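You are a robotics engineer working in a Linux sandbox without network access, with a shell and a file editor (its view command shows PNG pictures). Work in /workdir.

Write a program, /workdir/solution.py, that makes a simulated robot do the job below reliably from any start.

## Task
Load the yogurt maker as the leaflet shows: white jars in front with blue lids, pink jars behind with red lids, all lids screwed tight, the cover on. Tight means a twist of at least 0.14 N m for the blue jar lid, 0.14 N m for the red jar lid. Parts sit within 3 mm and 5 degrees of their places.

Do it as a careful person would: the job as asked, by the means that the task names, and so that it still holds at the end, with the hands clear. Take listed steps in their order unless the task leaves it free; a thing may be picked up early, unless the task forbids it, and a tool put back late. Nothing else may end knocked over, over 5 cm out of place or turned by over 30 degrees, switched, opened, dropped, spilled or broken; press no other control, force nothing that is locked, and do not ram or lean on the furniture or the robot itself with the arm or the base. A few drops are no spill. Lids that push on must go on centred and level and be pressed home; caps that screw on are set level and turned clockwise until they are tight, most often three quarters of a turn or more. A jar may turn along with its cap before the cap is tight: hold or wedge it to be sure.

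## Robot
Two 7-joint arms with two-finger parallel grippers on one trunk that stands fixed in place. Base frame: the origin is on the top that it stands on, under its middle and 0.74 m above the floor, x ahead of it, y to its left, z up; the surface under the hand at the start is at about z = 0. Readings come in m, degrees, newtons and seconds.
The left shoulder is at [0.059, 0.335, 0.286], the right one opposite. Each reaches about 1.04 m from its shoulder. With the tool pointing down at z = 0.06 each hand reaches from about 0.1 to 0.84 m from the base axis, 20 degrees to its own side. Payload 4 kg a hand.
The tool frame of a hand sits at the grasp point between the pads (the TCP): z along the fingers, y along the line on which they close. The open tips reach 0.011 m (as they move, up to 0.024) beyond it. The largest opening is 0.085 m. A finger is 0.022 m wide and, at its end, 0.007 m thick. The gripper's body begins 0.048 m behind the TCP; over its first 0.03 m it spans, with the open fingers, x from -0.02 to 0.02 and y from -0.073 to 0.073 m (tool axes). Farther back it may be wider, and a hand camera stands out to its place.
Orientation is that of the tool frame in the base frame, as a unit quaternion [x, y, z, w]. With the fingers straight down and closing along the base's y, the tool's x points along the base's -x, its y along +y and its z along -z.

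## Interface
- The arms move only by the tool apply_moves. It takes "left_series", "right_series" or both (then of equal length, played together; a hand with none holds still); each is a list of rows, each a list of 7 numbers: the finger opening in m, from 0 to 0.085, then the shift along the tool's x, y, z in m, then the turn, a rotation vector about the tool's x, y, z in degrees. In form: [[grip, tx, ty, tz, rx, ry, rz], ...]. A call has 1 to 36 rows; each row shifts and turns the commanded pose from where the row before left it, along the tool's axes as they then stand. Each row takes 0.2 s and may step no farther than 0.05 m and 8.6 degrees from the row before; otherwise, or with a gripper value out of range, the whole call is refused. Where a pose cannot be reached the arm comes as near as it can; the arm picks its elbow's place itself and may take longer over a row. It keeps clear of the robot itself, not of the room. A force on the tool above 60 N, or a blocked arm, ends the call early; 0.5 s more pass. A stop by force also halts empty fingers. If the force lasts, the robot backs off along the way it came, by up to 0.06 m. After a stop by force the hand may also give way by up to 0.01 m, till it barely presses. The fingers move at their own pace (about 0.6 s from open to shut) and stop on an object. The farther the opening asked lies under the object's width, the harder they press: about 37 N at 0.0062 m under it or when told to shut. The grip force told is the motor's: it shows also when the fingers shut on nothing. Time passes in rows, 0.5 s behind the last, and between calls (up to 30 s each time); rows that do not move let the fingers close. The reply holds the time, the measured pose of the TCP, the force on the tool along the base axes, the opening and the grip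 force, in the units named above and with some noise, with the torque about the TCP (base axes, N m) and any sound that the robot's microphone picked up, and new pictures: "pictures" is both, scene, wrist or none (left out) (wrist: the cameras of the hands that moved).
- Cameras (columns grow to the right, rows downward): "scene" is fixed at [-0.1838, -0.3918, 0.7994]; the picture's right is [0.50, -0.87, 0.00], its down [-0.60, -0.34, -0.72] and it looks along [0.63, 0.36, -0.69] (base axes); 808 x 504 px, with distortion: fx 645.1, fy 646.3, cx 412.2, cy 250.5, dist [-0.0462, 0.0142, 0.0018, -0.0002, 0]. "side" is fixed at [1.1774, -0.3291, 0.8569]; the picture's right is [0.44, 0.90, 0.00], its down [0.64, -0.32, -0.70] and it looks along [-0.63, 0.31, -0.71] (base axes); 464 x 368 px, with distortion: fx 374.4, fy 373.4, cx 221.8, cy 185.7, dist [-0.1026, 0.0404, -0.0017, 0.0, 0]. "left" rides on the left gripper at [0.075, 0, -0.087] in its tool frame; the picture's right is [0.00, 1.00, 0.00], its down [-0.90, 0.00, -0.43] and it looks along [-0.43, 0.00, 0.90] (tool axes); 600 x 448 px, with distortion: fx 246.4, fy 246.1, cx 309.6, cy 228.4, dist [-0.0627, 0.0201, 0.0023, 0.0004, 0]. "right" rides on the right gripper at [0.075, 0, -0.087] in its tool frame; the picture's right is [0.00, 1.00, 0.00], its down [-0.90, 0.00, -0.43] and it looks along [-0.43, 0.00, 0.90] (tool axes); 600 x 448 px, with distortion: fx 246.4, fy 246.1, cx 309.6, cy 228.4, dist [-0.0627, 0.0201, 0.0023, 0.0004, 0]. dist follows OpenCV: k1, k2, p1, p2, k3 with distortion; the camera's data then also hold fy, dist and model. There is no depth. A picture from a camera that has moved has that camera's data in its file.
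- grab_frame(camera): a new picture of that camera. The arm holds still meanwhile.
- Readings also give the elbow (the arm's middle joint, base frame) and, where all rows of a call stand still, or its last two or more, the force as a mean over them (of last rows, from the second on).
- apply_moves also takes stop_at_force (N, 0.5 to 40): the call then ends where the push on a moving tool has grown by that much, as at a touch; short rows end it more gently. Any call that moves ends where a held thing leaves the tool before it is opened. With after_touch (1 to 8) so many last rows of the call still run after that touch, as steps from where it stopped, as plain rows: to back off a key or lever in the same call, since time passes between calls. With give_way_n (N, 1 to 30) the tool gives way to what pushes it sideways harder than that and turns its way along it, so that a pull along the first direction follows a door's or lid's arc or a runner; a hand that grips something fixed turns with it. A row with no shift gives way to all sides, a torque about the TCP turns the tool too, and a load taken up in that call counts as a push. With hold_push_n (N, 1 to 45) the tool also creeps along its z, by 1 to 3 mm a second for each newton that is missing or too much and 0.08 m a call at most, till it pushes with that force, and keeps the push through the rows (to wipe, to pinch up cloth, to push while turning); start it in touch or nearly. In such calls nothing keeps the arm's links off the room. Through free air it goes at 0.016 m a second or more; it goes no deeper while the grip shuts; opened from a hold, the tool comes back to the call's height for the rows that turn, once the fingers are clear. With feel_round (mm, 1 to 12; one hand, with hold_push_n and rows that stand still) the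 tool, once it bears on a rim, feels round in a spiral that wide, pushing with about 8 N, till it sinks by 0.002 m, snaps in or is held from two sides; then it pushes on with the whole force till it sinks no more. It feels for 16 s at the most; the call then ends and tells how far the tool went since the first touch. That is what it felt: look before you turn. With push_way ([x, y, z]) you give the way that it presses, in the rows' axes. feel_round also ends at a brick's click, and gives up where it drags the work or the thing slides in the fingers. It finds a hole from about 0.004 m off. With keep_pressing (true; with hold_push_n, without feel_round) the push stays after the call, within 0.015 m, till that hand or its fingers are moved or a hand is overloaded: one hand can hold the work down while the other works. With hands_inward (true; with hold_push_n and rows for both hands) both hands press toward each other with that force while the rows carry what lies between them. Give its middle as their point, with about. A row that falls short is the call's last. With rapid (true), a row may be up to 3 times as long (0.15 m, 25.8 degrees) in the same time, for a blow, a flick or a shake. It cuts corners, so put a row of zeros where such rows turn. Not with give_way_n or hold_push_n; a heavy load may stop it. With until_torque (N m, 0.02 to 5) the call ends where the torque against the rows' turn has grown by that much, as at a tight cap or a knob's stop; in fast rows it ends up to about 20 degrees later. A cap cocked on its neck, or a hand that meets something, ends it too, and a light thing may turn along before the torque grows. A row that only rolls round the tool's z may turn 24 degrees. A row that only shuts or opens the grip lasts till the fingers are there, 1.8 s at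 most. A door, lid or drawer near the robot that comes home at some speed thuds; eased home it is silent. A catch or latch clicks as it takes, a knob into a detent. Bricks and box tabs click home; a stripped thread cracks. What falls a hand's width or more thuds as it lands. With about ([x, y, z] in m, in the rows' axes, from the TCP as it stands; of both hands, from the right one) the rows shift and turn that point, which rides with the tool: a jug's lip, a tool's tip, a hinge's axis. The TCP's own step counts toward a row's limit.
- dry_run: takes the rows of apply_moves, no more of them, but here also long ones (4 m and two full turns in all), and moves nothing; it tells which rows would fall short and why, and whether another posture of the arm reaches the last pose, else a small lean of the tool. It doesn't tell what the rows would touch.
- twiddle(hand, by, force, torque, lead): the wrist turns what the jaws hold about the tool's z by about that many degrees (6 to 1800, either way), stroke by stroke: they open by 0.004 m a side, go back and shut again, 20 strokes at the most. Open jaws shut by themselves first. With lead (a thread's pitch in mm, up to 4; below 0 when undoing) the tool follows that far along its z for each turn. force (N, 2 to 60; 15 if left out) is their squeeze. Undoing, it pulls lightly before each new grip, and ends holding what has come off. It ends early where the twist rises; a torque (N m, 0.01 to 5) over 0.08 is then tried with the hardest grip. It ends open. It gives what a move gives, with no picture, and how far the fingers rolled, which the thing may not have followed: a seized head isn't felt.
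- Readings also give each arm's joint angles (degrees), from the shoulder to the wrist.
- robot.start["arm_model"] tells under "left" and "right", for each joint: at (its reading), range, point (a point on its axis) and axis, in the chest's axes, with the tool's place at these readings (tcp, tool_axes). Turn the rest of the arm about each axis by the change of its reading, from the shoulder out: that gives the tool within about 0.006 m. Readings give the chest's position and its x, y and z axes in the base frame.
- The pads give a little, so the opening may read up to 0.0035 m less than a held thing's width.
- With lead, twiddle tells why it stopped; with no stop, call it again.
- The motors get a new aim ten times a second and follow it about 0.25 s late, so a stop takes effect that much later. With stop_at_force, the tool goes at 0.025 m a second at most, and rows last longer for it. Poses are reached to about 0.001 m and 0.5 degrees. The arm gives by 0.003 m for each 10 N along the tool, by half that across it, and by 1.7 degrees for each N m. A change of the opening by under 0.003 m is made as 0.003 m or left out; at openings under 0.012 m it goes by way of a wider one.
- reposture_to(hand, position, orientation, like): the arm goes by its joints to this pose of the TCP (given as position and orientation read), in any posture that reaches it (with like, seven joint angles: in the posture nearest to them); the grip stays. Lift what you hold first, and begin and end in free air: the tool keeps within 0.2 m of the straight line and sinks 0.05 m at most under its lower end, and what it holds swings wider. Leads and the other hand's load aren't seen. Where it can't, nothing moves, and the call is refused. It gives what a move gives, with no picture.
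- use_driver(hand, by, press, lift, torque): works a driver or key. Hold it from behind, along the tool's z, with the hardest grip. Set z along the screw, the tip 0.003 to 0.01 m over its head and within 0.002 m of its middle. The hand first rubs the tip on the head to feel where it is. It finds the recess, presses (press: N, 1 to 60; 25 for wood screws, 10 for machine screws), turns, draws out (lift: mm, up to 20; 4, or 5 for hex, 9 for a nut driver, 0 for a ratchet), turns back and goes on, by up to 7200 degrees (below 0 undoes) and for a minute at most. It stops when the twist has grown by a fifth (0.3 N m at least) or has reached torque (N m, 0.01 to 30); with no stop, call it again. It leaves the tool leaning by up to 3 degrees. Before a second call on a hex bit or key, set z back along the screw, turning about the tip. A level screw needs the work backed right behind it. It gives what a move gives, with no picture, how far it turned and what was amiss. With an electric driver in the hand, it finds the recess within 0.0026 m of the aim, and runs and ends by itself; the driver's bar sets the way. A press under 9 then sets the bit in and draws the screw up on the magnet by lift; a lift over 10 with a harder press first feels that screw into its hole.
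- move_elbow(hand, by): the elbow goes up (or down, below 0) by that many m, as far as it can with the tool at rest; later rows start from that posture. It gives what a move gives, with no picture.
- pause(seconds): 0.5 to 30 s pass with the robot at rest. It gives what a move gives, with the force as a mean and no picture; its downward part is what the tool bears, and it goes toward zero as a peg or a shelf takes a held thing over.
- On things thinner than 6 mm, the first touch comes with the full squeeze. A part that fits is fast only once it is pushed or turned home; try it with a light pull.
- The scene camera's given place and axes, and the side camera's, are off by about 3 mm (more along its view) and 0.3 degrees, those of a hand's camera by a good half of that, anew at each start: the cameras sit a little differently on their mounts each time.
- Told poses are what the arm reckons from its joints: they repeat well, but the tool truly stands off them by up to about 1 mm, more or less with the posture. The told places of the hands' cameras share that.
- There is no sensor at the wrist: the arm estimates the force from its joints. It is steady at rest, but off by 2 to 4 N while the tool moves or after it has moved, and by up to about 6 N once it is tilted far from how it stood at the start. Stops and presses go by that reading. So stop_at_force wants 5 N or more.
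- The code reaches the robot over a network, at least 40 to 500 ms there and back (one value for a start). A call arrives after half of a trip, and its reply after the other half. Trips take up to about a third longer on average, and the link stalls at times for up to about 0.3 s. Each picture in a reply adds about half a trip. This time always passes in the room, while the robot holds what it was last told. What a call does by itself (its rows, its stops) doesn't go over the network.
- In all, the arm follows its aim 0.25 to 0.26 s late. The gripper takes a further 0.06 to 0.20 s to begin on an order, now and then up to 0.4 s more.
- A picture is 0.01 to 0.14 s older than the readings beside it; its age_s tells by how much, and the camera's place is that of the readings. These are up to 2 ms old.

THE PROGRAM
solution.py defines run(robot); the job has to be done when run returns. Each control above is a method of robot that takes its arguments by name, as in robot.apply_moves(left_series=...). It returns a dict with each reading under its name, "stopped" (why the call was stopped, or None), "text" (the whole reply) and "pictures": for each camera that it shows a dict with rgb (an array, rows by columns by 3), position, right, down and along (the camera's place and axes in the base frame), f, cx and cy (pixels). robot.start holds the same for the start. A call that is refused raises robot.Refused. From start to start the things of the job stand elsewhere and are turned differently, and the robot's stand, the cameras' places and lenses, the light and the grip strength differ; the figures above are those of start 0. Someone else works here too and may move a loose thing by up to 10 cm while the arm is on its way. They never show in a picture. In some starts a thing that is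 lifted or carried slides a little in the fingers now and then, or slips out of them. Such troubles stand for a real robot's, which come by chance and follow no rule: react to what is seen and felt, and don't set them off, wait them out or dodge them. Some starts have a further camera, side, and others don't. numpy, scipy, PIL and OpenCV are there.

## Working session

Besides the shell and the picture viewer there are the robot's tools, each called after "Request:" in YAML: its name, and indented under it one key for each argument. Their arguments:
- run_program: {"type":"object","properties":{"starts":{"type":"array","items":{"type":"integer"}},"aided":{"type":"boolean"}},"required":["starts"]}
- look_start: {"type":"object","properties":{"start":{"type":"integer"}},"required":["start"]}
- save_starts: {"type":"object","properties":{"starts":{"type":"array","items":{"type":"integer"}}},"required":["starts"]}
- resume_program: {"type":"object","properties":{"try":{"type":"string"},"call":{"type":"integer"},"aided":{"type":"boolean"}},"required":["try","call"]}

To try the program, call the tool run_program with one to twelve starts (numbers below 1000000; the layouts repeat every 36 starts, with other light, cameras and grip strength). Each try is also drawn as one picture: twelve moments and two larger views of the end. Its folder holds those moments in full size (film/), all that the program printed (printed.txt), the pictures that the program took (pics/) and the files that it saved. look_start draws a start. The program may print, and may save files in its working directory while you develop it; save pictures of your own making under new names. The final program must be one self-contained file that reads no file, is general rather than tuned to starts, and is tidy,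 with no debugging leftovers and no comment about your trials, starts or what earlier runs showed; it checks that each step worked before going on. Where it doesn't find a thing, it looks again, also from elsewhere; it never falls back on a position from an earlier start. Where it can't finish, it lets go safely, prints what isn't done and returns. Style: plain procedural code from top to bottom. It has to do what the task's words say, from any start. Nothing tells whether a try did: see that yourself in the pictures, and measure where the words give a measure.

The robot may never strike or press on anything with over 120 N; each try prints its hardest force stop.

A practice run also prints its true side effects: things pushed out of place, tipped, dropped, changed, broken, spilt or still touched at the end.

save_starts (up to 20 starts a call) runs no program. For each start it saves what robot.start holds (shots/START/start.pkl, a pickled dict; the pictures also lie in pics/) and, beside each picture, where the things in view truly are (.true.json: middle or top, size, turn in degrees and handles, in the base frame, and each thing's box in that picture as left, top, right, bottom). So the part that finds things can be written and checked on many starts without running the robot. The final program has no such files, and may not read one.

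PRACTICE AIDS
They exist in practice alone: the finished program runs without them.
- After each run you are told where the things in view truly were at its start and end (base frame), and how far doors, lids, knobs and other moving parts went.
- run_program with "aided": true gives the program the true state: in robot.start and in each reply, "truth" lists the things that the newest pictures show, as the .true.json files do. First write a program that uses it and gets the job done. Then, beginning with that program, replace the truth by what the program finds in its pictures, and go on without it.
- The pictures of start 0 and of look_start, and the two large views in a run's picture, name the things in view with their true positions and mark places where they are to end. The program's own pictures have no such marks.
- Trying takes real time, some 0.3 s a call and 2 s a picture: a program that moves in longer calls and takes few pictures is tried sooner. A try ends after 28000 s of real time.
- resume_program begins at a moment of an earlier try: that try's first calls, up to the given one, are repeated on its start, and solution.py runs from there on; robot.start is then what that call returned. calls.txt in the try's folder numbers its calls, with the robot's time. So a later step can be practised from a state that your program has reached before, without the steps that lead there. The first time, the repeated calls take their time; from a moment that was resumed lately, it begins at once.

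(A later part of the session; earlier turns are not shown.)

```bash
cd /workdir; ls; ls src dev runs | head -150; wc -l src/*.py; cat dev/build.sh
```

```text
dev
pics
runs
shots
solution.py
src
start0
dev:
a.png
b.png
body1.py
body2.py
build.sh
cam.py
data.py
drift.py
drops.py
leaf.png
lib0.py
m0.png
m1.png
m2.png
m3.png
mkresume.py
mock.py
mont.py
o.txt
pic.py
prof.pkl
showlog.py
slides.py
sol_tmp.py
src_024
src_031
src_038
sum.sh
survey.py
t1.py
t10.py
t11.py
t12.py
t13.py
t14.py
t15.py
t16.py
t17.py
t18.py
t19.py
t2.py
t20.py
t21.py
t22.py
t23.py
t24.py
t25.py
t26.py
t3.py
t4.py
t5.py
t6.py
t7.py
t8.py
t9.py
threads.py
tw2.py
twist.py
vis.py
why.py
why.txt
why8.py

runs:
002_start1
004_start35
005_start0
006_start0
007_start0
008_start0
009_start0
010_start0
011_start0
012_start0
014_start0
015_start2
015_start29
015_start35
015_start8
016_start0
017_start29
018_start29
019_start29
020_start1
020_start10
020_start14
020_start17
020_start20
020_start23
020_start26
020_start30
020_start32
020_start4
020_start7
020_start71
021_start2
021_start29
021_start3
021_start35
022_start2
023_start29
024_start1
024_start12
024_start29
024_start30
024_start32
024_start35
025_start12
026_start12
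027_start1
027_start12
027_start14
027_start30
028_start12
029_start14
030_start12
031_start11
031_start13
031_start15
031_start16
031_start18
031_start25
031_start31
031_start33
031_start34
031_start5
031_start6
031_start9
032_start15
032_start16
032_start19
032_start23
032_start32
032_start34
033_start21
033_start22
033_start24
033_start27
033_start28
033_start48
033_start51
033_start52
033_start55
033_start62
033_start68
033_start70
034_start28
035_start28
036_start21
   80 src/a_head.py
  498 src/b_motion.py
  288 src/c_see.py
  138 src/c_survey.py
   84 src/c_truth.py
  517 src/d_job.py
   11 src/force.py
   31 src/force2.py
   53 src/force3.py
  100 src/log.py
   16 src/probe1.py
   28 src/probe2.py
   27 src/probe3.py
   11 src/resume.py
 1882 total
#!/bin/bash
# build.sh [extra dev file]
cd /workdir
cat src/a_head.py src/b_motion.py src/c_see.py src/c_survey.py src/d_job.py > solution.py
for f in "$@"; do cat src/$f.py >> solution.py; done
python3 -c "import ast;ast.parse(open('/workdir/solution.py').read())"
```

```bash
cd /workdir; cat src/a_head.py src/b_motion.py
```

```text
"""Load the yogurt maker in the leaflet's order.

Pink jars go into the back row and get red lids, white jars go into the front row and get
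blue lids, and the cover goes on last. Everything is found with the hand cameras.

A pose is [x, y, z, heading, pitch]: the TCP's place, the direction in which the hand's
camera stands out, and how far the fingers lean from straight down toward that direction.
Lengths are in metres and angles in degrees.
"""
import contextlib
import itertools

import cv2
import numpy as np
from scipy.spatial.transform import Rotation

HANDS = ("left", "right")
OTHER = {"left": "right", "right": "left"}

# The parts. A thing's place is the middle of its foot; the leaflet's is on its lower edge.
BASE_HALF = np.array([0.131, 0.093])
SIDES = np.array([[1, 0], [0, 1], [-1, 0], [0, -1]])
DECK_Z, RIM_Z, RIM_WIDTH = 0.048, 0.054, 0.0075
WELLS = np.array([[x, y] for y in (-0.038, 0.038) for x in (-0.076, 0.0, 0.076)])
WELL_RADIUS = 0.0296
COVER_HALF, COVER_HEIGHT = np.array([0.1225, 0.0845]), 0.056
HANDLE_HALF, HANDLE_TOP = np.array([0.030, 0.006]), 0.078
LEAFLET_LENGTH, LEAFLET_HEIGHT, LEAFLET_LEAN = 0.42, 0.265, 0.151
YOGURT_RADIUS, YOGURT_Z = 0.024, (0.006, 0.0495)
SCREWED_Z, TIGHT_TWIST = 0.074, 0.14
COUNTS = {"leaflet": 1, "base": 1, "cover": 1,
          "red lid": 3, "blue lid": 3, "pink jar": 3, "white jar": 3}

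# The leaflet's steps, each with the wells that it is about.
FRONT_ROW, BACK_ROW = (0, 1, 2), (3, 4, 5)
STEPS = (("pink jar", BACK_ROW), ("red lid", BACK_ROW),
         ("white jar", FRONT_ROW), ("blue lid", FRONT_ROW), ("cover", (None,)))

# How each part is handled: its width and height, the opening on the way down and for letting
# go, the height of the fingertips over its foot, the height at which its foot is to rest, and
# how much higher it may seem to be and yet be seated. A shallow seat also has the height of
# its rim, and the shift and turn with which the part lands squarely on that rim.
GRIPS = {
    "jar": dict(width=0.054, height=0.066, open=0.076, free=0.063, tips=0.035,
                rest=0.018, allowed=0.022),
    "lying": dict(width=0.054, height=0.054, open=0.070, free=0.063, tips=0.015),
    "endwise": dict(width=0.066, height=0.054, open=0.080, free=0.075, tips=0.016),
    "stray": dict(width=0.06, height=0.08, open=0.085, free=0.085, tips=0.035),
    "lid": dict(width=0.055, height=0.014, open=0.074, free=0.064, tips=0.003,
                rest=0.077, allowed=0.0025, rim=0.0835, shift=0.0045, turn=0),
    "cover": dict(width=0.012, height=0.078, open=0.044, free=0.030, tips=0.060,
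                  rest=0.046, allowed=0.0025, rim=RIM_Z, shift=0, turn=4),
}
ROUND = ("jar", "lid")
PITCHES = (0, 15, 30, 45, 55, -15, -30)
QUARTER_TURN = np.linspace(-35, 55, 13)
CARRY_Z, SWING_Z, LIFTING_REACH = 0.104, 0.055, 0.91
RUN_OPENING, RUN_PUSH, TIGHT_PUSH = 0.036, 16, 44
PARK = {"left": np.array([0.41, 0.26, 0.50, -40.0, 10.0]),
        "right": np.array([0.37, -0.48, 0.50, -25.0, 25.0])}
STAGING = {"left": np.array([0.42, 0.08]), "right": np.array([0.42, -0.2])}
SURVEY = {"left": [[0.30, 0.08, 0.40, -45.0, 0.0], [0.48, 0.08, 0.40, -25.0, 35.0]],
          "right": [[0.32, -0.25, 0.40, 10.0, 0.0], [0.45, -0.35, 0.40, -15.0, 35.0]]}
SURVEY_SHIFTS = ([0, 0, 0, 0, 0], [0.07, -0.07, -0.03, 25, 0], [0.06, 0.03, 0.03, -25, 5])
WALL_VIEWS = ((0, 0.19), (-0.1, 0.16), (0.1, 0.16), (0, 0.13), (-0.15, 0.12), (0.15, 0.12))
CAMERA_PLACE = [0.075, 0, -0.087]

# The colours of the parts, and the stretch of the top that is searched for them.
COLOURS = ("red", "blue", "pink", "white", "clear", "dark", "green")
CELL = 0.003
GRID = np.mgrid[-0.1:1.15:CELL, -0.8:0.55:CELL]

# What the program knows as it goes: the robot, its last reading, the things, what is held.
S = {}


class Trouble(Exception):
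    """A step can't be finished."""


# ---------------------------------------------------------------- geometry

def spin(degrees, axis="z"):
    """Rotation matrices about one of the axes."""
    vector = np.multiply.outer(degrees, np.eye(3)["xyz".index(axis)])
    return Rotation.from_rotvec(vector, degrees=True).as_matrix()


def wrap(degrees, period=360.0):
    return (degrees + period / 2) % period - period / 2


def orientation(poses):
    return spin(poses[..., 3]) @ spin(-poses[..., 4], "y") @ np.diag([1.0, -1.0, -1.0])


def heading_of(axes):
    return np.degrees(np.arctan2(axes[..., 0, 1], -axes[..., 1, 1]))


def at_height(poses, z):
    moved = np.array(poses, float)
    moved[..., 2] = z
    return moved


def to_world(thing, points):
    return thing["place"] + np.asarray(points) @ spin(thing["yaw"]).T


def shape_of(thing):
    return thing["kind"].split()[-1]


def apart(thing, other):
    return np.linalg.norm((thing["place"] - other["place"])[:2])


def found(kind):
    return [thing for thing in S["things"] if thing["kind"] == kind]


def behind_leaflet(points):
    """How far the points lie behind the leaflet's lower edge, toward the wall.

    Till the leaflet is found, the wall is taken to be right beside the left arm.
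    """
    assumed = dict(place=S["arms"]["left"]["shoulder"] - [0, LEAFLET_LEAN, 0], yaw=0.0)
    leaflet = [*found("leaflet"), assumed][0]
    return (points - leaflet["place"]) @ spin(leaflet["yaw"])[:, 1]


def resting_spot(well, z):
    """A place in a well or, with none, over the base's middle, and the base's yaw."""
    middle = (0, 0) if well is None else WELLS[well]
    return dict(place=to_world(S["base"], [*middle, z]), yaw=S["base"]["yaw"])


def in_well(well):
    return [thing for thing in S["things"] if well is not None and thing["well"] == well]


def tool_frame(hand):
    reading = S["reading"]
    return (np.array(reading[hand + "_position"]),
            Rotation.from_quat(reading[hand + "_orientation"]).as_matrix())


def pose_now(hand):
    position, axes = tool_frame(hand)
    return np.r_[position, heading_of(axes), np.degrees(np.arctan2(axes[2, 0], -axes[2, 2]))]


def downward(hand):
    """Straight down, in the tool's axes."""
    return (-tool_frame(hand)[1][2]).tolist()


def toward_shoulder(hand, place):
    """The level way from a place to the shoulder."""
    return S["arms"][hand]["shoulder"][:2] - place[:2]


def joints_now(hand):
    return np.array(S["reading"][hand + "_joint angles"], float)


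def tip_reach(opening):
    """How far the fingertips stand beyond the TCP."""
    return np.interp(opening, [0.012, 0.03, 0.055, 0.07, 0.085],
                     [0.0248, 0.0239, 0.0206, 0.0168, 0.0114])


# ---------------------------------------------------------------- the arms

def read_arm(start, hand):
    """The arm's model in the base frame; its points end with the TCP."""
    model, chest = start["arm_model"][hand], np.array(start["chest axes"])
    axes = np.array(model["axis"]) @ chest
    axes /= np.linalg.norm(axes, axis=1, keepdims=True)
    points = np.array(model["point"] + [model["tcp"]]) @ chest + start["chest position"]
    return dict(at=np.array(model["at"]), range=np.array(model["range"]), axes=axes,
                cross=np.cross(np.eye(3), axes[:, None]), points=points,
                tool=(np.array(model["tool_axes"]) @ chest).T, shoulder=points[1],
                links=np.linalg.norm(np.diff(points[1::2], axis=0), axis=1))


def forward(hand, joints):
    """The joints' points with the TCP, the joints' axes, and the tool's axes."""
    arm = S["arms"][hand]
    angles = np.radians(joints - arm["at"])[..., None, None]
    steps = (np.eye(3) + np.sin(angles) * arm["cross"]
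             + (1 - np.cos(angles)) * (arm["cross"] @ arm["cross"]))
    turn = np.broadcast_to(np.eye(3), joints.shape[:-1] + (3, 3))
    points, axes = [turn @ arm["points"][0]], []
    for i in range(7):
        axes.append(turn @ arm["axes"][i])
        turn = turn @ steps[..., i, :, :]
        points.append(points[-1] + turn @ (arm["points"][i + 1] - arm["points"][i]))
    return np.stack(points, -2), np.stack(axes, -2), turn @ arm["tool"]


def wrist_offset(hand, poses):
    """The wrist's place as seen from the shoulder."""
    arm = S["arms"][hand]
    return poses[..., :3] - arm["links"][2] * orientation(poses)[..., 2] - arm["shoulder"]


def elbow_up(hand, poses):
    """Joint angles that reach the poses with the elbow straight up."""
    upper, fore, _ = S["arms"][hand]["links"]
    x, y, z = np.moveaxis(wrist_offset(hand, poses), -1, 0)
    span = np.sqrt(x * x + y * y + z * z)
    bend = np.arccos(np.clip((span ** 2 - upper ** 2 - fore ** 2) / (2 * upper * fore), -1, 1))
    lean = np.arccos(z / span) - np.arctan2(fore * np.sin(bend), upper + fore * np.cos(bend))
    swing, lean, bend = np.degrees([np.arctan2(y, x), lean, bend])
    _, axes, tool = forward(hand, np.zeros(7))
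    forearm = spin(swing) @ spin(lean + bend, "y")
    rest = np.swapaxes(forearm, -1, -2) @ orientation(poses) @ tool.T
    side = np.where(rest[..., 0, 2] < 0, -1, 1)
    wrist = np.degrees([np.arctan2(side * rest[..., 1, 2], side * rest[..., 0, 2]),
                        side * np.arccos(np.clip(rest[..., 2, 2], -1, 1)),
                        np.arctan2(side * rest[..., 2, 1], -side * rest[..., 2, 0])])
    senses = np.sign(axes[:, 1] + axes[:, 2])
    return np.stack([swing, lean, 0 * swing, bend, *wrist], -1) * senses


def track(hand, joints, poses):
    """The joint angles with which the arm will follow the poses."""
    followed = []
    for position, wanted in zip(poses[:, :3], orientation(poses)):
        for _ in range(2):
            points, axes, tool = forward(hand, joints)
            error = np.r_[position - points[-1], np.cross(tool.T, wanted.T).sum(0) / 2]
            rates = np.hstack([np.cross(axes, points[-1] - points[:-1]), axes])
            step = rates @ np.linalg.solve(rates.T @ rates + 1e-5 * np.eye(6), error)
            joints = joints + np.degrees(step)
        followed.append(joints)
    return np.array(followed)


def joint_room(hand, joints):
    """Degrees left to the nearest limit; a stretched elbow counts as one."""
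    low, high = S["arms"][hand]["range"].T
    room = np.minimum(joints - low, high - joints).min(-1)
    return np.minimum(room, joints[..., 3] - 8)


# ---------------------------------------------------------------- keeping clear

def hand_boxes(opening):
    """Boxes (low and high corner, tool frame) round the fingers, the body and the camera."""
    tip, inner = tip_reach(opening), opening / 2
    finger = np.array([
        [[-0.011, inner, tip - 0.006], [0.011, inner + 0.007, tip]],
        [[-0.0135, inner, tip - 0.038], [0.0135, inner + 0.014, tip - 0.006]],
        [[-0.02, inner, -0.088], [0.02, min(inner + 0.036, 0.075), tip - 0.038]]])
    body = [[[-0.02, -0.06, -0.095], [0.02, 0.06, -0.048]],
            [[-0.058, -0.02, -0.125], [-0.03, 0.02, -0.083]],
            [[0.062, -0.015, -0.118], [0.10, 0.015, -0.083]],
            [[0.04, -0.047, -0.175], [0.075, 0.047, -0.14]]]
    return np.concatenate([finger, finger * [1, -1, 1], body])


def box_edges(low, high, spacing):
    """Points along the edges of a box."""
    counts = np.ceil(np.abs(np.subtract(high, low)) / spacing).astype(int) + 1
    shares = np.stack(np.meshgrid(*[np.linspace(0, 1, n) for n in counts]), -1).reshape(-1, 3)
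    return low + shares[(shares % 1 == 0).sum(1) >= 2] * np.subtract(high, low)


def circle(radius, z, count):
    angles = np.linspace(0, 2 * np.pi, count, endpoint=False)
    return np.c_[radius * np.cos(angles), radius * np.sin(angles), np.full(count, z)]


def body_points(shape):
    """Points round the foot and the top of a part."""
    if shape == "base":
        return box_edges(np.r_[-BASE_HALF, 0], np.r_[BASE_HALF, RIM_Z], 0.05)
    if shape == "cover":
        return box_edges(np.r_[-COVER_HALF, 0], np.r_[COVER_HALF, COVER_HEIGHT], 0.025)
    grip = GRIPS[shape]
    return np.vstack([circle(grip["width"] / 2, z, 16) for z in (0, grip["height"])])


def load_points(hand):
    """Points round what the hand holds, in the tool frame, allowing for it to slide down."""
    held = S["held"]
    if held is None or held["hand"] != hand:
        return np.zeros((0, 3))
    points = body_points(shape_of(held["thing"]))
    points[points[:, 2] == 0, 2] = -0.01
    return held["offset"] + points @ held["axes"].T


def prism(middle, half, radius=0.0, axes=np.eye(3), margin=0.0):
    """An obstacle: a box whose cross-section is grown by a radius."""
    return np.r_[middle, half, radius, margin, axes.ravel()]


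def rod(start, end, radius, margin=0.015):
    along = np.subtract(end, start)
    axes = Rotation.align_vectors([along], [[0, 0, 1]])[0].as_matrix()
    half = [0, 0, np.linalg.norm(along) / 2 + radius]
    return prism(start + along / 2, half, radius, axes, margin)


def thing_prisms(thing):
    shape, axes = shape_of(thing), spin(thing["yaw"])
    if shape == "leaflet":
        slope = axes @ spin(-np.degrees(np.arctan2(LEAFLET_LEAN, LEAFLET_HEIGHT)), "x")
        half = np.array([LEAFLET_LENGTH / 2, 0.05, np.hypot(LEAFLET_LEAN, LEAFLET_HEIGHT) / 2])
        return [prism(thing["place"] + slope @ (half * [0, 1, 1]), half, 0, slope, 0.015)]
    if shape == "base":
        rims = [prism(to_world(thing, [*(side * (BASE_HALF - RIM_WIDTH / 2)), 0]),
                      [*np.where(side, RIM_WIDTH / 2, BASE_HALF), RIM_Z], 0, axes)
                for side in SIDES]
        return [prism(thing["place"], [*BASE_HALF, DECK_Z], 0, axes), *rims]
    if shape == "cover":
        return [prism(to_world(thing, [0, 0, top / 2]), [*half, top / 2], 0, axes)
                for half, top in ((COVER_HALF, COVER_HEIGHT), (HANDLE_HALF, HANDLE_TOP))]
    half = [0, 0, GRIPS[shape]["height"] / 2]
    return [prism(thing["place"] + half, half, GRIPS[shape]["width"] / 2)]


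def standing_prisms(skip=()):
    """The camera mast, the arms' columns, and the things that aren't skipped."""
    prisms = [prism([0, 0, 0], [0, 0, 0.09], 0.052, margin=0.01),
              prism([-0.02, 0, 0.1], [0.095, 0.028, 0.01], margin=0.01),
              rod([-0.005, 0, 0.11], [-0.19, 0, 0.85], 0.02)]
    prisms += [prism(arm["shoulder"] * [1, 1, 0], [0, 0, 0.33], 0.05, margin=0.015)
               for arm in S["arms"].values()]
    held = [S["held"]["thing"]] if S["held"] else []
    for thing in S["things"]:
        if not any(thing is skipped for skipped in [*skip, *held]):
            prisms += thing_prisms(thing)
    return prisms


def obstacles(hand, skip=(), ahead=False):
    """What stands about, and the other arm: in planning ahead parked, with a wider berth."""
    other = OTHER[hand]
    points, _, tool = forward(other, elbow_up(other, PARK[other]) if ahead else joints_now(other))
    berth = 0.03 if ahead else 0.012
    return standing_prisms(skip) + [
        rod(points[1], points[3], 0.06, berth), rod(points[3], points[5], 0.055, berth),
        rod(points[5], points[7] - 0.1 * tool[:, 2], 0.05, berth),
        prism(points[7] + tool @ [0.02, 0, -0.075], [0.08, 0.075, 0.1], 0, tool, berth)]


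def distances(points, row):
    """How far the points are from an obstacle, less its margin."""
    beyond = np.maximum(np.abs((points - row[:3]) @ row[8:].reshape(3, 3)) - row[3:6], 0)
    sideways = np.maximum(np.hypot(beyond[..., 0], beyond[..., 1]) - row[6], 0)
    return np.hypot(sideways, beyond[..., 2]) - row[7]


def gaps(hand, joints, poses, opening, prisms, loaded=True):
    """For each posture and obstacle, its distance from the arm, the hand and the hand's load.

    The hand is taken to be at the poses or, with none, where the joints put it.
    """
    chain, _, axes = forward(hand, joints)
    shoulder, elbow, wrist, tcp = np.moveaxis(chain[:, 1::2], 1, 0)
    if poses is not None:
        tcp, axes = poses[:, :3], orientation(poses)
    local = [box_edges(low, high, 0.016) for low, high in hand_boxes(opening)]
    local = np.vstack(local + [load_points(hand)] * loaded)
    points = tcp[:, None] + local @ np.swapaxes(axes, 1, 2)
    links = [np.linspace(shoulder, elbow, 9, axis=1)[:, 4:], np.linspace(elbow, wrist, 7, axis=1),
             np.linspace(wrist, tcp - 0.14 * axes[..., 2], 5, axis=1)]
    radii = np.r_[np.zeros(len(local)), [0.06] * 6, [0.052] * 7, [0.046] * 4]
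    points = np.concatenate([points] + links, 1)
    return np.array([(distances(points, row) - radii).min(1) for row in prisms]).T


def pose_costs(hand, poses, opening, prisms):
    """How awkward each pose is: near a limit or near a thing. Infinite where it can't be taken."""
    joints = elbow_up(hand, poses)
    room = joint_room(hand, joints)
    costs = np.full(len(poses), np.inf)
    able = np.flatnonzero(room > 4)
    if len(able):
        joints = joints[able]
        near = gaps(hand, joints, poses[able], opening, prisms, loaded=False)
        sideways = np.sin(np.radians(joints[:, 4:6])).prod(1)
        costs[able] = (4 * np.exp(-np.maximum(near, 0) / 0.005).sum(1)
                       + 4 * np.exp(-room[able] / 8) + (joints[:, 6] / 140) ** 2
                       + 4 * sideways ** 2 + np.where(near.min(1) < 0.002, np.inf, 0))
    return costs


# ---------------------------------------------------------------- moving

def note(reading):
    """Keep the newest reading, and let a held thing go along with its hand."""
    S["reading"] = reading
    if S["held"]:
        held = S["held"]
        position, axes = tool_frame(held["hand"])
        turned = axes @ held["axes"]
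        held["thing"]["place"] = position + axes @ held["offset"]
        held["thing"]["yaw"] = np.degrees(np.arctan2(turned[1, 0], turned[0, 0]))
    return reading


def play(hand, rows, **options):
    """Run rows of shifts and turns. Tells whether they ran to their end."""
    rows = [[S["opening"][hand], *map(float, row)] for row in rows]
    S["lag"][hand] = np.zeros(6)
    for first in range(0, len(rows), 36):
        series = {hand + "_series": rows[first:first + 36]}
        if note(S["robot"].apply_moves(**series, **options))["stopped"]:
            return False
    return True


def rows_through(hand, poses):
    """The rows that lead from where the tool stands through the poses."""
    position, axes = tool_frame(hand)
    positions = np.vstack([position, poses[:, :3]])
    frames = np.concatenate([[axes], orientation(poses)])
    back = np.swapaxes(frames[:-1], 1, 2)
    shifts = (back @ np.diff(positions, axis=0)[..., None])[..., 0]
    return np.hstack([shifts, Rotation.from_matrix(back @ frames[1:]).as_rotvec(degrees=True)])


def follow(hand, poses, **options):
    """Move through the poses. Rows count from the arm's last aim, which the tool lags behind."""
    rows = rows_through(hand, poses)
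    rows[0] -= S["lag"][hand]
    done = play(hand, rows, **options)
    lag = rows_through(hand, poses[-1:])[0]
    if done and np.linalg.norm(lag[:3]) < 0.002 and np.linalg.norm(lag[3:]) < 1:
        S["lag"][hand] = 0.7 * lag
    return done


def spaced(poses, step):
    """The same way in steps that fit a row, without its first pose."""
    moves = np.diff(poses, axis=0)
    lengths = np.maximum(np.linalg.norm(moves[:, :3], axis=1) / step,
                         np.hypot(moves[:, 3], moves[:, 4]) / 7.5)
    along = np.r_[0, np.cumsum(lengths + 1e-9)]
    marks = np.linspace(0, along[-1], int(np.ceil(along[-1])) + 1)[1:]
    return np.stack([np.interp(marks, along, column) for column in poses.T], 1)


def straight(hand, goal, step=0.03, **options):
    """A short move in a straight line."""
    start, goal = pose_now(hand), np.array(goal, float)
    goal[3] = start[3] + wrap(goal[3] - start[3])
    return follow(hand, spaced(np.array([start, goal]), step), **options)


def rise_to(hand, z):
    """Go up. A stretched arm is too weak to lift, so it draws in as it goes.

    Fingers that spring back from a push end a call early, so it tries several times.
    """
    goal = at_height(pose_now(hand), z)
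    inward = toward_shoulder(hand, goal)
    goal[:2] += inward * max(0, 1 - LIFTING_REACH / np.linalg.norm(inward))
    for _ in range(6):
        if straight(hand, goal, 0.02):
            return
    raise Trouble(f"the {hand} hand is stuck")


def set_opening(hand, opening):
    """Move the fingers and give the width that they come to."""
    if opening != S["opening"][hand]:
        S["opening"][hand] = opening
        play(hand, np.zeros((2, 6)))
    return S["reading"][hand + "_grip_width"]


def way_is_clear(hand, poses):
    """Whether the arm can follow the poses, coming no nearer to anything than it may."""
    reach = S["arms"][hand]["links"][:2].sum() - 0.003
    if np.linalg.norm(wrist_offset(hand, poses), axis=1).max() > reach:
        return False
    followed = np.vstack([joints_now(hand), track(hand, joints_now(hand), poses)])
    room = joint_room(hand, followed)
    if room.min() < min(3, room[0] - 0.5) or abs(followed[-1, 4]) > 100:
        return False
    if np.abs(np.diff(followed, axis=0)).max() > 25:
        return False
    # The elbow keeps in front of the wall, or near its shoulder.
    shoulder, elbow = behind_leaflet(forward(hand, followed)[0][:, [1, 3]]).T
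    if elbow.max() > max(0.1, shoulder[0] + 0.02, elbow[0] + 0.005):
        return False
    near = gaps(hand, followed, np.vstack([pose_now(hand), poses]), S["opening"][hand],
                obstacles(hand))
    ends = np.minimum(near[0], np.maximum(near[-1], 0.003))
    return bool((near >= np.minimum(0.004, ends - 0.002)).all())


def ways(hand, goal):
    """Ways to a pose, the plainest first: round the shoulder or straight, flat or arched."""
    start, goal = pose_now(hand), np.array(goal, float)
    shares = np.linspace(0, 1, 41)
    postures = np.linspace(joints_now(hand), elbow_up(hand, goal), len(shares))
    headings = np.unwrap(heading_of(forward(hand, postures)[2]), period=360)
    unwound = start[3] + headings[-1] - headings[0]
    goal[3] = unwound + wrap(goal[3] - unwound)
    line = np.linspace(start, goal, len(shares))
    wrist = wrist_offset(hand, line) @ [1, 1j, 0]
    bow = wrist[0] * (wrist[-1] / wrist[0]) ** shares - wrist
    arch = np.minimum(1, 5 * np.minimum(shares, 1 - shares))
    for rise in (0.0, 0.03, 0.08, 0.16, 0.25):
        for curve in (1.0, 0.0, 2.5, -2.0):
            way = line.copy()
            way[:, :3] += np.c_[curve * bow.real, curve * bow.imag, rise * arch]
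            yield spaced(way, 0.03 if S["held"] else 0.04)


def go_by_joints(hand, goal):
    """Turn the joints to the goal's posture, if there is room for the tool to stray on the way."""
    postures = np.linspace(joints_now(hand), elbow_up(hand, goal), 15)
    way = forward(hand, postures)[0][:, -1]
    stray = np.linalg.norm(way - np.linspace(way[0], way[-1], len(way)), axis=1)
    near = gaps(hand, postures, None, S["opening"][hand], obstacles(hand)).min(1)
    if (near < 0.015 + stray / 2).any() or joint_room(hand, postures[-1]) < 4:
        return False
    quaternion = Rotation.from_matrix(orientation(goal)).as_quat()
    S["lag"][hand] = np.zeros(6)
    with contextlib.suppress(S["robot"].Refused):
        note(S["robot"].reposture_to(hand=hand, position=goal[:3].tolist(),
                                     orientation=quaternion.tolist(), like=postures[-1].tolist()))
    return np.linalg.norm(pose_now(hand)[:3] - goal[:3]) < 0.015


def raise_elbow(hand, slack):
    """Bring the elbow back up if the upper arm has rolled by more than the slack."""
    if abs(joints_now(hand)[2]) > 35:
        S["lag"][hand] = np.zeros(6)
        note(S["robot"].move_elbow(hand=hand, by=0.4))
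    if abs(joints_now(hand)[2]) > slack:
        go_by_joints(hand, pose_now(hand))


def go_direct(hand, goal):
    """Take the plainest clear way to a pose. Tells whether the hand got there."""
    for slack in (18, 4):
        raise_elbow(hand, slack)
        for way in ways(hand, goal):
            if way_is_clear(hand, way):
                return follow(hand, way) and np.linalg.norm(pose_now(hand)[:3] - goal[:3]) < 0.015
    return False


def travel(hand, goal):
    """Go to a pose through free air, if need be by high stops. Tells whether it got there."""
    if go_direct(hand, goal):
        return True
    stop = pose_now(hand)
    stop[:2] += 0.2 * (STAGING[hand] - stop[:2])
    stop[2], stop[4] = max(stop[2], 0.3), stop[4] if S["held"] else 0
    for stop in (stop, np.r_[STAGING[hand], 0.36, 0, goal[4]]):
        if not S["reading"]["stopped"] and go_direct(hand, stop) and go_direct(hand, goal):
            return True
    if S["held"] or S["reading"]["stopped"]:
        return False
    return go_by_joints(hand, PARK[hand]) and go_direct(hand, goal)


def park(hand):
    if np.linalg.norm(pose_now(hand)[:3] - PARK[hand][:3]) > 0.03 and not travel(hand, PARK[hand]):
        raise Trouble(f"the {hand} arm finds no way to its resting place")


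def use_hand(hand):
    park(OTHER[hand])
    S["working"] = hand
```

```bash
cd /workdir; cat src/c_see.py src/c_survey.py
```

```text
# ---------------------------------------------------------------- pictures

def ramp(values, zero, one):
    return np.clip((values - zero) / (one - zero), 0, 1)


def colour_maps(rgb):
    """For each of COLOURS, how well each pixel matches it, and a tone that steps at its edges.

    Colours are judged against the green top, which takes out the light and the colour cast.
    """
    smooth = cv2.GaussianBlur(np.float32(rgb), (0, 0), 0.7)
    red, green, blue = cv2.split(np.log((smooth + 4) / (1 - 0.7 * smooth / 255)))
    warm, cool = red - green, blue - green
    top = (warm < 0) & (cool < -0.15) & (smooth[..., 1] > 50)
    warm, cool, light = (plane - (np.median(plane[top]) if top.mean() > 0.02 else usual)
                         for plane, usual in ((warm, -0.15), (cool, -0.38), (green, 5.4)))
    not_wood = ramp(cool, -0.14, -0.04)
    pale = np.maximum(ramp(warm, 0.07, 0.13) * ramp(light, -0.5, -0.2), ramp(light, 0.5, 0.8))
    matches = [ramp(warm, 0.8, 1.1) * not_wood,
               ramp(cool - warm, 0.33, 0.53),
               ramp(warm, 0.3, 0.42) * ramp(warm, 1.15, 0.9) * ramp(cool, 0.02, 0.11),
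               pale * ramp(warm, 0.46, 0.35) * not_wood,
               ramp(cool - warm, 0.06, 0.14) * ramp(light, 0.6, 0.35),
               ramp(light, 0.5, 0.2),
               ramp(np.hypot(warm, cool), 0.24, 0.16)]
    tones = [warm / 4, (cool - warm) / 2, warm, warm + light / 4, cool, -np.exp(light) / 6]
    return np.float32(matches), np.float32(tones)


def project(view, points):
    x, y, depth = np.moveaxis((points - view["position"]) @ view["axes"], -1, 0)
    x, y = (np.clip(value / np.maximum(depth, 1e-4), -2.5, 2.5) for value in (x, y))
    k1, k2, p1, p2, k3 = view["dist"]
    r2 = x * x + y * y
    scale = 1 + r2 * (k1 + r2 * (k2 + r2 * k3))
    return np.float32(np.stack([
        view["cx"] + view["f"] * (x * scale + 2 * p1 * x * y + p2 * (r2 + 2 * x * x)),
        view["cy"] + view["fy"] * (y * scale + 2 * p2 * x * y + p1 * (r2 + 2 * y * y))], -1))


def sample(plane, pixels):
    return cv2.remap(plane, pixels, None, cv2.INTER_LINEAR)


def blank_out(mask, view, points):
    """Clear the mask where a convex body, given by its points, covers the picture."""
    hull = cv2.convexHull(np.int32(project(view, points)))
    cv2.fillConvexPoly(mask, hull, 0)
    cv2.polylines(mask, [hull], True, 0, 5)


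def mount(view):
    """Put the camera where it was told to be, corrected by what is known of its mount."""
    told, error = view["told"], S["mount"][view["hand"]]
    axes = np.transpose([told["right"], told["down"], told["along"]])
    view["position"] = told["position"] + axes @ error[:3]
    view["axes"] = axes @ Rotation.from_rotvec(error[3:]).as_matrix()


def make_view(hand, picture):
    """A hand camera's picture with its colour maps and a mask of what the hand leaves free."""
    view = dict(picture, told=picture, hand=hand)
    view["matches"], view["tones"] = colour_maps(picture["rgb"])
    mount(view)
    view["free"] = np.pad(np.ones(np.subtract(view["rgb"].shape[:2], 8), np.float32), 4)
    position, axes = tool_frame(hand)
    for low, high in hand_boxes(S["reading"][hand + "_grip_width"])[:7]:
        blank_out(view["free"], view, position + box_edges(low, high, 0.01) @ axes.T)
    return view


def look(hand):
    return make_view(hand, S["robot"].grab_frame(camera=hand)["pictures"][hand])


# ---------------------------------------------------------------- outlines

def edge_rows(points, outward, low, high, colour):
    """Rows of an outline: a point, its outward way, the foot and top of its wall, its colour."""
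    rest = [np.broadcast_to(value, len(points)) for value in (low, high, COLOURS.index(colour))]
    return np.column_stack([points, np.broadcast_to(outward, np.shape(points)), *rest])


def round_outline(radius, low, high, colour, middle=(0, 0)):
    outward = circle(1, 0, 40)[:, :2]
    return edge_rows(middle + radius * outward, outward, low, high, colour)


def box_outline(half, low, high, colour, count, sense=1):
    """The sides of a rectangle, with the colour inside it or, with sense -1, outside."""
    rows = []
    for outward in SIDES:
        along = np.abs(outward[::-1]) * half
        shares = np.linspace(-0.9, 0.9, max(4, int(count * along.sum() / half.max())))
        points = outward * half + np.outer(shares, along)
        rows.append(edge_rows(points, sense * outward, low, high, colour))
    return np.vstack(rows)


def lying_outline(colour):
    """A jar on its side with its mouth toward x: the yogurt's sides and ends, and the glass rim."""
    z = GRIPS["lying"]["height"] / 2
    rows = [edge_rows(np.c_[np.linspace(-0.025, 0.011, 8), [side * YOGURT_RADIUS] * 8], [0, side],
                      z - 0.005, z + 0.005, colour) for side in (-1, 1)]
    for x, radius, shade in ((-0.029, YOGURT_RADIUS, colour), (0.019, 0.021, colour),
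                             (0.033, 0.0225, "clear")):
        y, half = radius * np.sin(np.linspace(-1, 1, 10)), radius * np.cos(np.linspace(-1, 1, 10))
        rows.append(edge_rows(np.c_[[x] * 10, y], [np.sign(x), 0], z - half, z + half, shade))
    return np.vstack(rows)


def outline(kind):
    """The edges by which a kind of thing is found."""
    colour = kind.split()[0]
    if kind.endswith("lid"):
        return round_outline(0.0279, 0.005, GRIPS["lid"]["height"], colour)
    if kind.endswith("jar"):
        return round_outline(YOGURT_RADIUS, *YOGURT_Z, colour)
    if kind.endswith("lying"):
        return lying_outline(colour)
    if kind.endswith("endwise"):
        return lying_outline(colour)[:, [1, 0, 3, 2, 4, 5, 6]]
    if kind == "cover":
        return np.vstack([box_outline(HANDLE_HALF, COVER_HEIGHT, HANDLE_TOP, "blue", 14),
                          box_outline(COVER_HALF, 0, COVER_HEIGHT, "clear", 14)])
    if kind == "base":
        wells = [round_outline(WELL_RADIUS, DECK_Z, DECK_Z, "dark", middle)[::2]
                 for well, middle in enumerate(WELLS) if not in_well(well)]
        return np.vstack([box_outline(BASE_HALF, DECK_Z, RIM_Z, "blue", 30), *wells,
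                          box_outline(BASE_HALF - RIM_WIDTH, DECK_Z, RIM_Z, "dark", 30, -1)])
    rows, ends = [], LEAFLET_LENGTH / 2 * np.array([-1, 1])
    for share in (0, 0.25, 0.5, 0.75, 1):
        y, z = LEAFLET_LEAN * share, LEAFLET_HEIGHT * share
        if share in (0, 1):
            points, outward = np.c_[np.linspace(*ends, 14)[1:-1], [y] * 12], [0, 4 * share - 2]
        else:
            points, outward = np.c_[np.repeat(ends, 4), [y] * 8], np.repeat([[-2, 0], [2, 0]], 4, 0)
        rows.append(edge_rows(points, outward, z, z, "white"))
    return np.vstack(rows)


def free_mask(view, thing):
    """Where neither the hand nor another part may hide the thing in the picture."""
    mask = view["free"].copy()
    for other in S["things"]:
        beside = apart(other, thing) > 0.02
        if shape_of(other) in ROUND:
            hides = beside or thing["kind"] == "base"
        else:
            hides = beside and other["kind"] == "base" and thing["place"][2] == 0
        if hides:
            blank_out(mask, view, to_world(other, body_points(shape_of(other))))
    return mask


def find_edges(view, mask, thing, reach):
    """Seek the edge across each free point of the thing's outline.

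    Gives the points, how many pixels each edge moves as its point is shifted, and how many
    pixels away the edges were found (nan where there is none).
    """
    rows = outline(thing["kind"])
    points = to_world(thing, rows[:, :3] * [1, 1, 0])
    outward = (rows[:, 2:5] * [1, 1, 0]) @ spin(thing["yaw"]).T
    away = ((points - view["position"]) * outward).sum(1)
    points[:, 2] += np.where(away > 0, rows[:, 5], rows[:, 4])
    pixels = project(view, points)
    along, across = (project(view, points + 0.001 * way) - pixels
                     for way in (np.cross(outward, [0, 0, 1]), outward))
    normals = along[:, ::-1] * [1, -1] / (np.linalg.norm(along, axis=1, keepdims=True) + 1e-9)
    scale = 1000 * (normals * across).sum(1)
    normals, scale = normals * np.sign(scale)[:, None], np.abs(scale)
    rates = outward * scale[:, None]
    rates[:, 2] = scale * away / (view["position"][2] - points[:, 2])

    steps = np.arange(-60, 61) / 2
    lines = np.float32(pixels[:, None] + steps[:, None] * normals[:, None])
    tones = np.array([sample(tone, lines) for tone in view["tones"]])
    tones = tones[rows[:, 6].astype(int), np.arange(len(rows))]
    free = cv2.erode(sample(mask, lines), np.ones((1, 7))) > 0.9
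    drops = np.roll(tones, 3, 1) - np.roll(tones, -3, 1)
    near = free & (np.abs(steps) <= np.clip(reach * scale, 2.5, 27)[:, None])
    best = np.where(near, drops, -1).argmax(1)
    before, peak, after = np.take_along_axis(drops, best[:, None] + [-1, 0, 1], 1).T
    misses = steps[best] + (after - before) / (4 * np.maximum(2 * peak - before - after, 1e-6))
    misses[(peak < 0.05) | (peak < before) | (peak < after)] = np.nan
    seen = free[:, steps == 0].ravel()
    return points[seen], rates[seen], misses[seen]


def robust_step(rates, misses, doubts):
    """The change that explains most of the misses; doubts tell how large its parts may be."""
    known = np.isfinite(misses)
    rates, misses = rates[known] * doubts, misses[known]
    step = np.zeros(len(doubts))
    for spread in (16, 8, 4, 2, 1.2, 0.8, 0.8):
        weighted = rates.T / (1 + ((misses - rates @ step) / spread) ** 2) ** 2
        step = np.linalg.solve(weighted @ rates + np.eye(len(doubts)), weighted @ misses)
    return step * doubts


def fit(views, thing, calibrate=False):
    """Move the thing a little, till its outline lies on the edges in the views.

    With calibrate, the camera's mount is corrected along with it. Gives the share of the free
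    outline that lies on an edge, or nan if too little of it is free.
    """
    masks = [free_mask(view, thing) for view in views]
    doubts = np.r_[0.004, 0.004, 0, 0.03 * (shape_of(thing) not in ROUND),
                   calibrate * np.repeat([0.002, 0.003], 3)]
    for reach in (0.01, 0.005, 0.003, 0.002):
        all_rates, misses = [], []
        for view, mask in zip(views, masks):
            mount(view)
            points, rates, missed = find_edges(view, mask, thing, reach)
            all_rates.append(np.c_[rates, np.cross(points - thing["place"], rates)[:, 2],
                                   -rates @ view["axes"],
                                   -np.cross(points - view["position"], rates) @ view["axes"]])
            misses.append(missed)
        misses = np.concatenate(misses)
        step = robust_step(np.vstack(all_rates), misses, doubts)
        thing["place"] = thing["place"] + step[:3]
        thing["yaw"] += np.degrees(step[3])
        S["mount"][views[0]["hand"]] += step[4:]
    return np.mean(np.abs(misses) < 1.5) if len(misses) >= 14 else np.nan


def confirm(views, thing, share=0.45):
    """Whether the thing shows where it is thought to be; if so, its place is refined."""
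    before = dict(thing)
    if fit(views, thing) > share and np.linalg.norm(thing["place"] - before["place"]) < 0.01:
        return True
    thing.update(before)
    return False


def has_toppled(view, jar):
    """Whether the jar lies on its side. If so, it is noted as lying, its mouth toward its yaw."""
    tries = [dict(jar, kind=jar["kind"] + " lying", yaw=yaw) for yaw in range(0, 360, 15)]
    shares = np.nan_to_num([fit([view], tried) for tried in tries])
    toppled = shares.max() > max(0.48, fit([view], dict(jar)))
    if toppled:
        jar.update(tries[shares.argmax()])
    return toppled


def is_upturned(view, lid):
    """Whether the lid lies open side up: then a dark ring shows between its middle and its rim."""
    rings = [circle(radius, GRIPS["lid"]["height"], 48) for radius in np.linspace(0.018, 0.027, 10)]
    pixels = project(view, to_world(lid, rings))
    shade = np.log(sample(np.float32(view["rgb"]).sum(2), pixels) + 20)
    inside, outside = np.maximum.accumulate(shade), np.maximum.accumulate(shade[::-1])[::-1]
    return np.median((np.minimum(inside, outside) - shade).max(0)) > 0.14


# ---------------------------------------------------------------- searching the top

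def layer(views, colour, z):
    """A map of how well the plane at this height matches the colour; close views count most."""
    points = np.dstack([*GRID, np.full(GRID[0].shape, z)])
    total, weight = 0, 0.05
    for view in views:
        pixels = project(view, points)
        distance = np.linalg.norm(points - view["position"], axis=2)
        seen = sample(view["free"], pixels) * (view["position"][2] - z) / distance ** 3
        total, weight = total + seen * sample(view["matches"][colour], pixels), weight + seen
    return np.float32(total / weight)


def votes(views, kind):
    """Maps of how well the outline fits at each place, and of the yaw at which it fits best."""
    rows = outline(kind)
    if kind == "base":
        rows = rows[rows[:, 6] == COLOURS.index("blue")]
    layers = {key: layer(views, int(key[1]), key[0]) for key in set(map(tuple, rows[:, 5:]))}
    yaws = np.arange(0, {"base": 180, "cover": 180, "leaflet": 360}.get(kind, 1), 3)
    size = int(np.linalg.norm(rows[:, :2], axis=1).max() / CELL) + 6
    scores = np.zeros((len(yaws), *GRID[0].shape), np.float32)
    for score, turn in zip(scores, spin(yaws)[:, :2, :2]):
        for key, plane in layers.items():
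            own = rows[(rows[:, 5:] == key).all(1)]
            kernel = np.zeros((2 * size + 1, 2 * size + 1), np.float32)
            for out, sign in ((-0.003, 1), (0.007, -1)):
                cells = (own[:, :2] + out * own[:, 2:4]) @ turn.T / CELL + size
                np.add.at(kernel, tuple(np.rint(cells).astype(int).T), sign / len(rows))
            score += cv2.filter2D(plane, -1, kernel, borderType=cv2.BORDER_REPLICATE)
    return scores.max(0), yaws[scores.argmax(0)]


def has_room(place):
    """Whether a thing can stand there: in front of the wall, and not where another one is."""
    nearest = min(distances(place + [0, 0, 0.01], row) for row in standing_prisms())
    return nearest > 0.015 and behind_leaflet(place) < LEAFLET_LEAN


def bare_spots(views):
    """Spots well in front of the wall that have nothing but the top's green round them."""
    bare = cv2.erode(layer(views, COLOURS.index("green"), 0), np.ones((27, 27)), borderValue=0)
    places = np.dstack([*GRID, 0 * bare])[::13, ::13]
    places = places[(bare[::13, ::13] > 0.5) & (behind_leaflet(places) < -0.1)]
    return [dict(place=place, yaw=0.0) for place in places]


def carry_along():
    """What is in the wells goes with the base."""
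    for thing in S["things"]:
        if thing["well"] is not None:
            thing.update(resting_spot(thing["well"], thing["place"][2]))


def search(views):
    """Find all that isn't in a well. Gives the kinds of which some are missing."""
    S["things"] = [thing for thing in S["things"] if thing["well"] is not None]
    for kind, count in COUNTS.items():
        scores, yaws = votes(views, kind)
        while len(found(kind)) < count and scores.max() > (0.55 if kind == "leaflet" else 0.35):
            cell = np.unravel_index(scores.argmax(), scores.shape)
            place = np.array([GRID[0][cell], GRID[1][cell], 0])
            scores[np.hypot(GRID[0] - place[0], GRID[1] - place[1]) < 0.045] = 0
            thing = dict(kind=kind, place=place, yaw=float(yaws[cell]), well=None)
            if kind == "base":
                thing["yaw"] = S["base"]["yaw"] + wrap(thing["yaw"] - S["base"]["yaw"], 180)
            if kind == "leaflet" or ((kind == "base" or has_room(place))
                                     and fit(views, thing) > 0.4):
                S["things"].append(thing)
        if kind == "base" and found(kind):
            S["base"] = found(kind)[0]
            carry_along()
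    return [kind for kind, count in COUNTS.items() if len(found(kind)) < count]


def survey():
    """Look over the top from above till all is found. Gives the views and what is missing."""
    views = []
    for shift in SURVEY_SHIFTS:
        for hand in ("left", "right") if S["working"] == "left" else ("right", "left"):
            S["opening"][hand] = 0.085
            for pose in [*(SURVEY[hand] + np.array(shift)), PARK[hand]]:
                if travel(hand, pose):
                    views.append(look(hand))
        missing = search(views[-12:])
        if not missing:
            break
    S["bare"] = bare_spots(views[-12:])
    return views, missing


def stray_middle(views, kind):
    return None


def calibrate(hand):
    """Look down on the base from three sides, which shows how the camera sits on its mount."""
    use_hand(hand)
    x, y = -toward_shoulder(hand, S["base"]["place"])
    swing = np.degrees(np.arctan2(y, x))
    spot = S["arms"][hand]["shoulder"] + spin(swing) @ [np.clip(np.hypot(x, y), 0.3, 0.62), 0, 0]
    views = [look(hand) for turn, z in ((-100, 0.25), (0, 0.19), (100, 0.25))
             if travel(hand, np.r_[spot[:2], z, swing + turn, 0])]
    if len(views) > 1 and fit(views, S["base"], calibrate=True) > 0.6:
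        return True
    S["mount"][hand] = np.zeros(6)
    return False


def read_wall(view, side):
    """Tells 1 if that long wall of the base has the lettering, -1 if the socket, else 0."""
    z, x = np.mgrid[0.004:0.046:0.001, -0.125:0.125:0.001]
    wall = np.dstack([-side * x, np.full_like(x, side * BASE_HALF[1]), z])
    pixels = project(view, to_world(S["base"], wall))
    shade = sample(np.float32(view["rgb"][..., 0]), pixels) + 4
    ink = 1 - shade / cv2.morphologyEx(shade, cv2.MORPH_CLOSE, np.ones((27, 27)))
    patches = [(abs(x - middle) < half) & (abs(z - height) < 0.003) for middle, half, height
               in ((-0.064, 0.045, 0.0095), (0.01, 0.015, 0.0095), (-0.073, 0.008, 0.029))]
    if sample(free_mask(view, S["base"]), pixels)[np.any(patches, 0)].mean() < 0.9:
        return 0
    letters, blank, socket = (ink[patch].mean() for patch in patches)
    return int(letters - blank > 0.08 and socket < 0.15) - int(socket > 0.35 and letters < 0.2)


def wall_poses(side, along, out):
    """Poses in which the camera looks at a long wall of the base from above a spot before it."""
    turns = np.arange(0, 360, 45)
    outward = S["base"]["yaw"] + np.degrees(np.arctan2(side * out, along))
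    poses = np.c_[np.zeros((len(turns), 3)), outward + turns, 10 - 35 * np.cos(np.radians(turns))]
    eye = to_world(S["base"], [along, side * (BASE_HALF[1] + out), 0.23])
    poses[:, :3] = eye - orientation(poses) @ CAMERA_PLACE
    return poses


def find_front():
    """Look at the base's free long wall, and set its yaw so that the front row is in front."""
    base = S["base"]
    side = np.sign((base["place"] - found("leaflet")[0]["place"]) @ spin(base["yaw"])[:, 1])
    for along, out in WALL_VIEWS:
        poses = wall_poses(side, along, out)
        for hand in (S["working"], OTHER[S["working"]]):
            costs = pose_costs(hand, poses, 0.085, obstacles(hand, ahead=True))
            if np.isfinite(costs.min()):
                use_hand(hand)
                marks = travel(hand, poses[costs.argmin()]) and read_wall(look(hand), side)
                if marks:
                    base["yaw"] += 180 * (marks == side)
                    return True
    return False


def get_bearings():
    """Find the things, the cameras' mounts and the base's front."""
    for hand in HANDS:
        pose = pose_now(hand)
        if pose[2] < 0.33:
            pose[:2] += 0.08 * toward_shoulder(hand, pose)
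            straight(hand, at_height(pose, 0.33))
    for _ in range(3):
        views, missing = survey()
        if missing:
            raise Trouble("not found: " + ", ".join(missing))
        if calibrate("left") and calibrate("right") and find_front():
            for thing in S["things"]:
                confirm(views, thing)
            return
    raise Trouble("the base and its front can't be made out")
```

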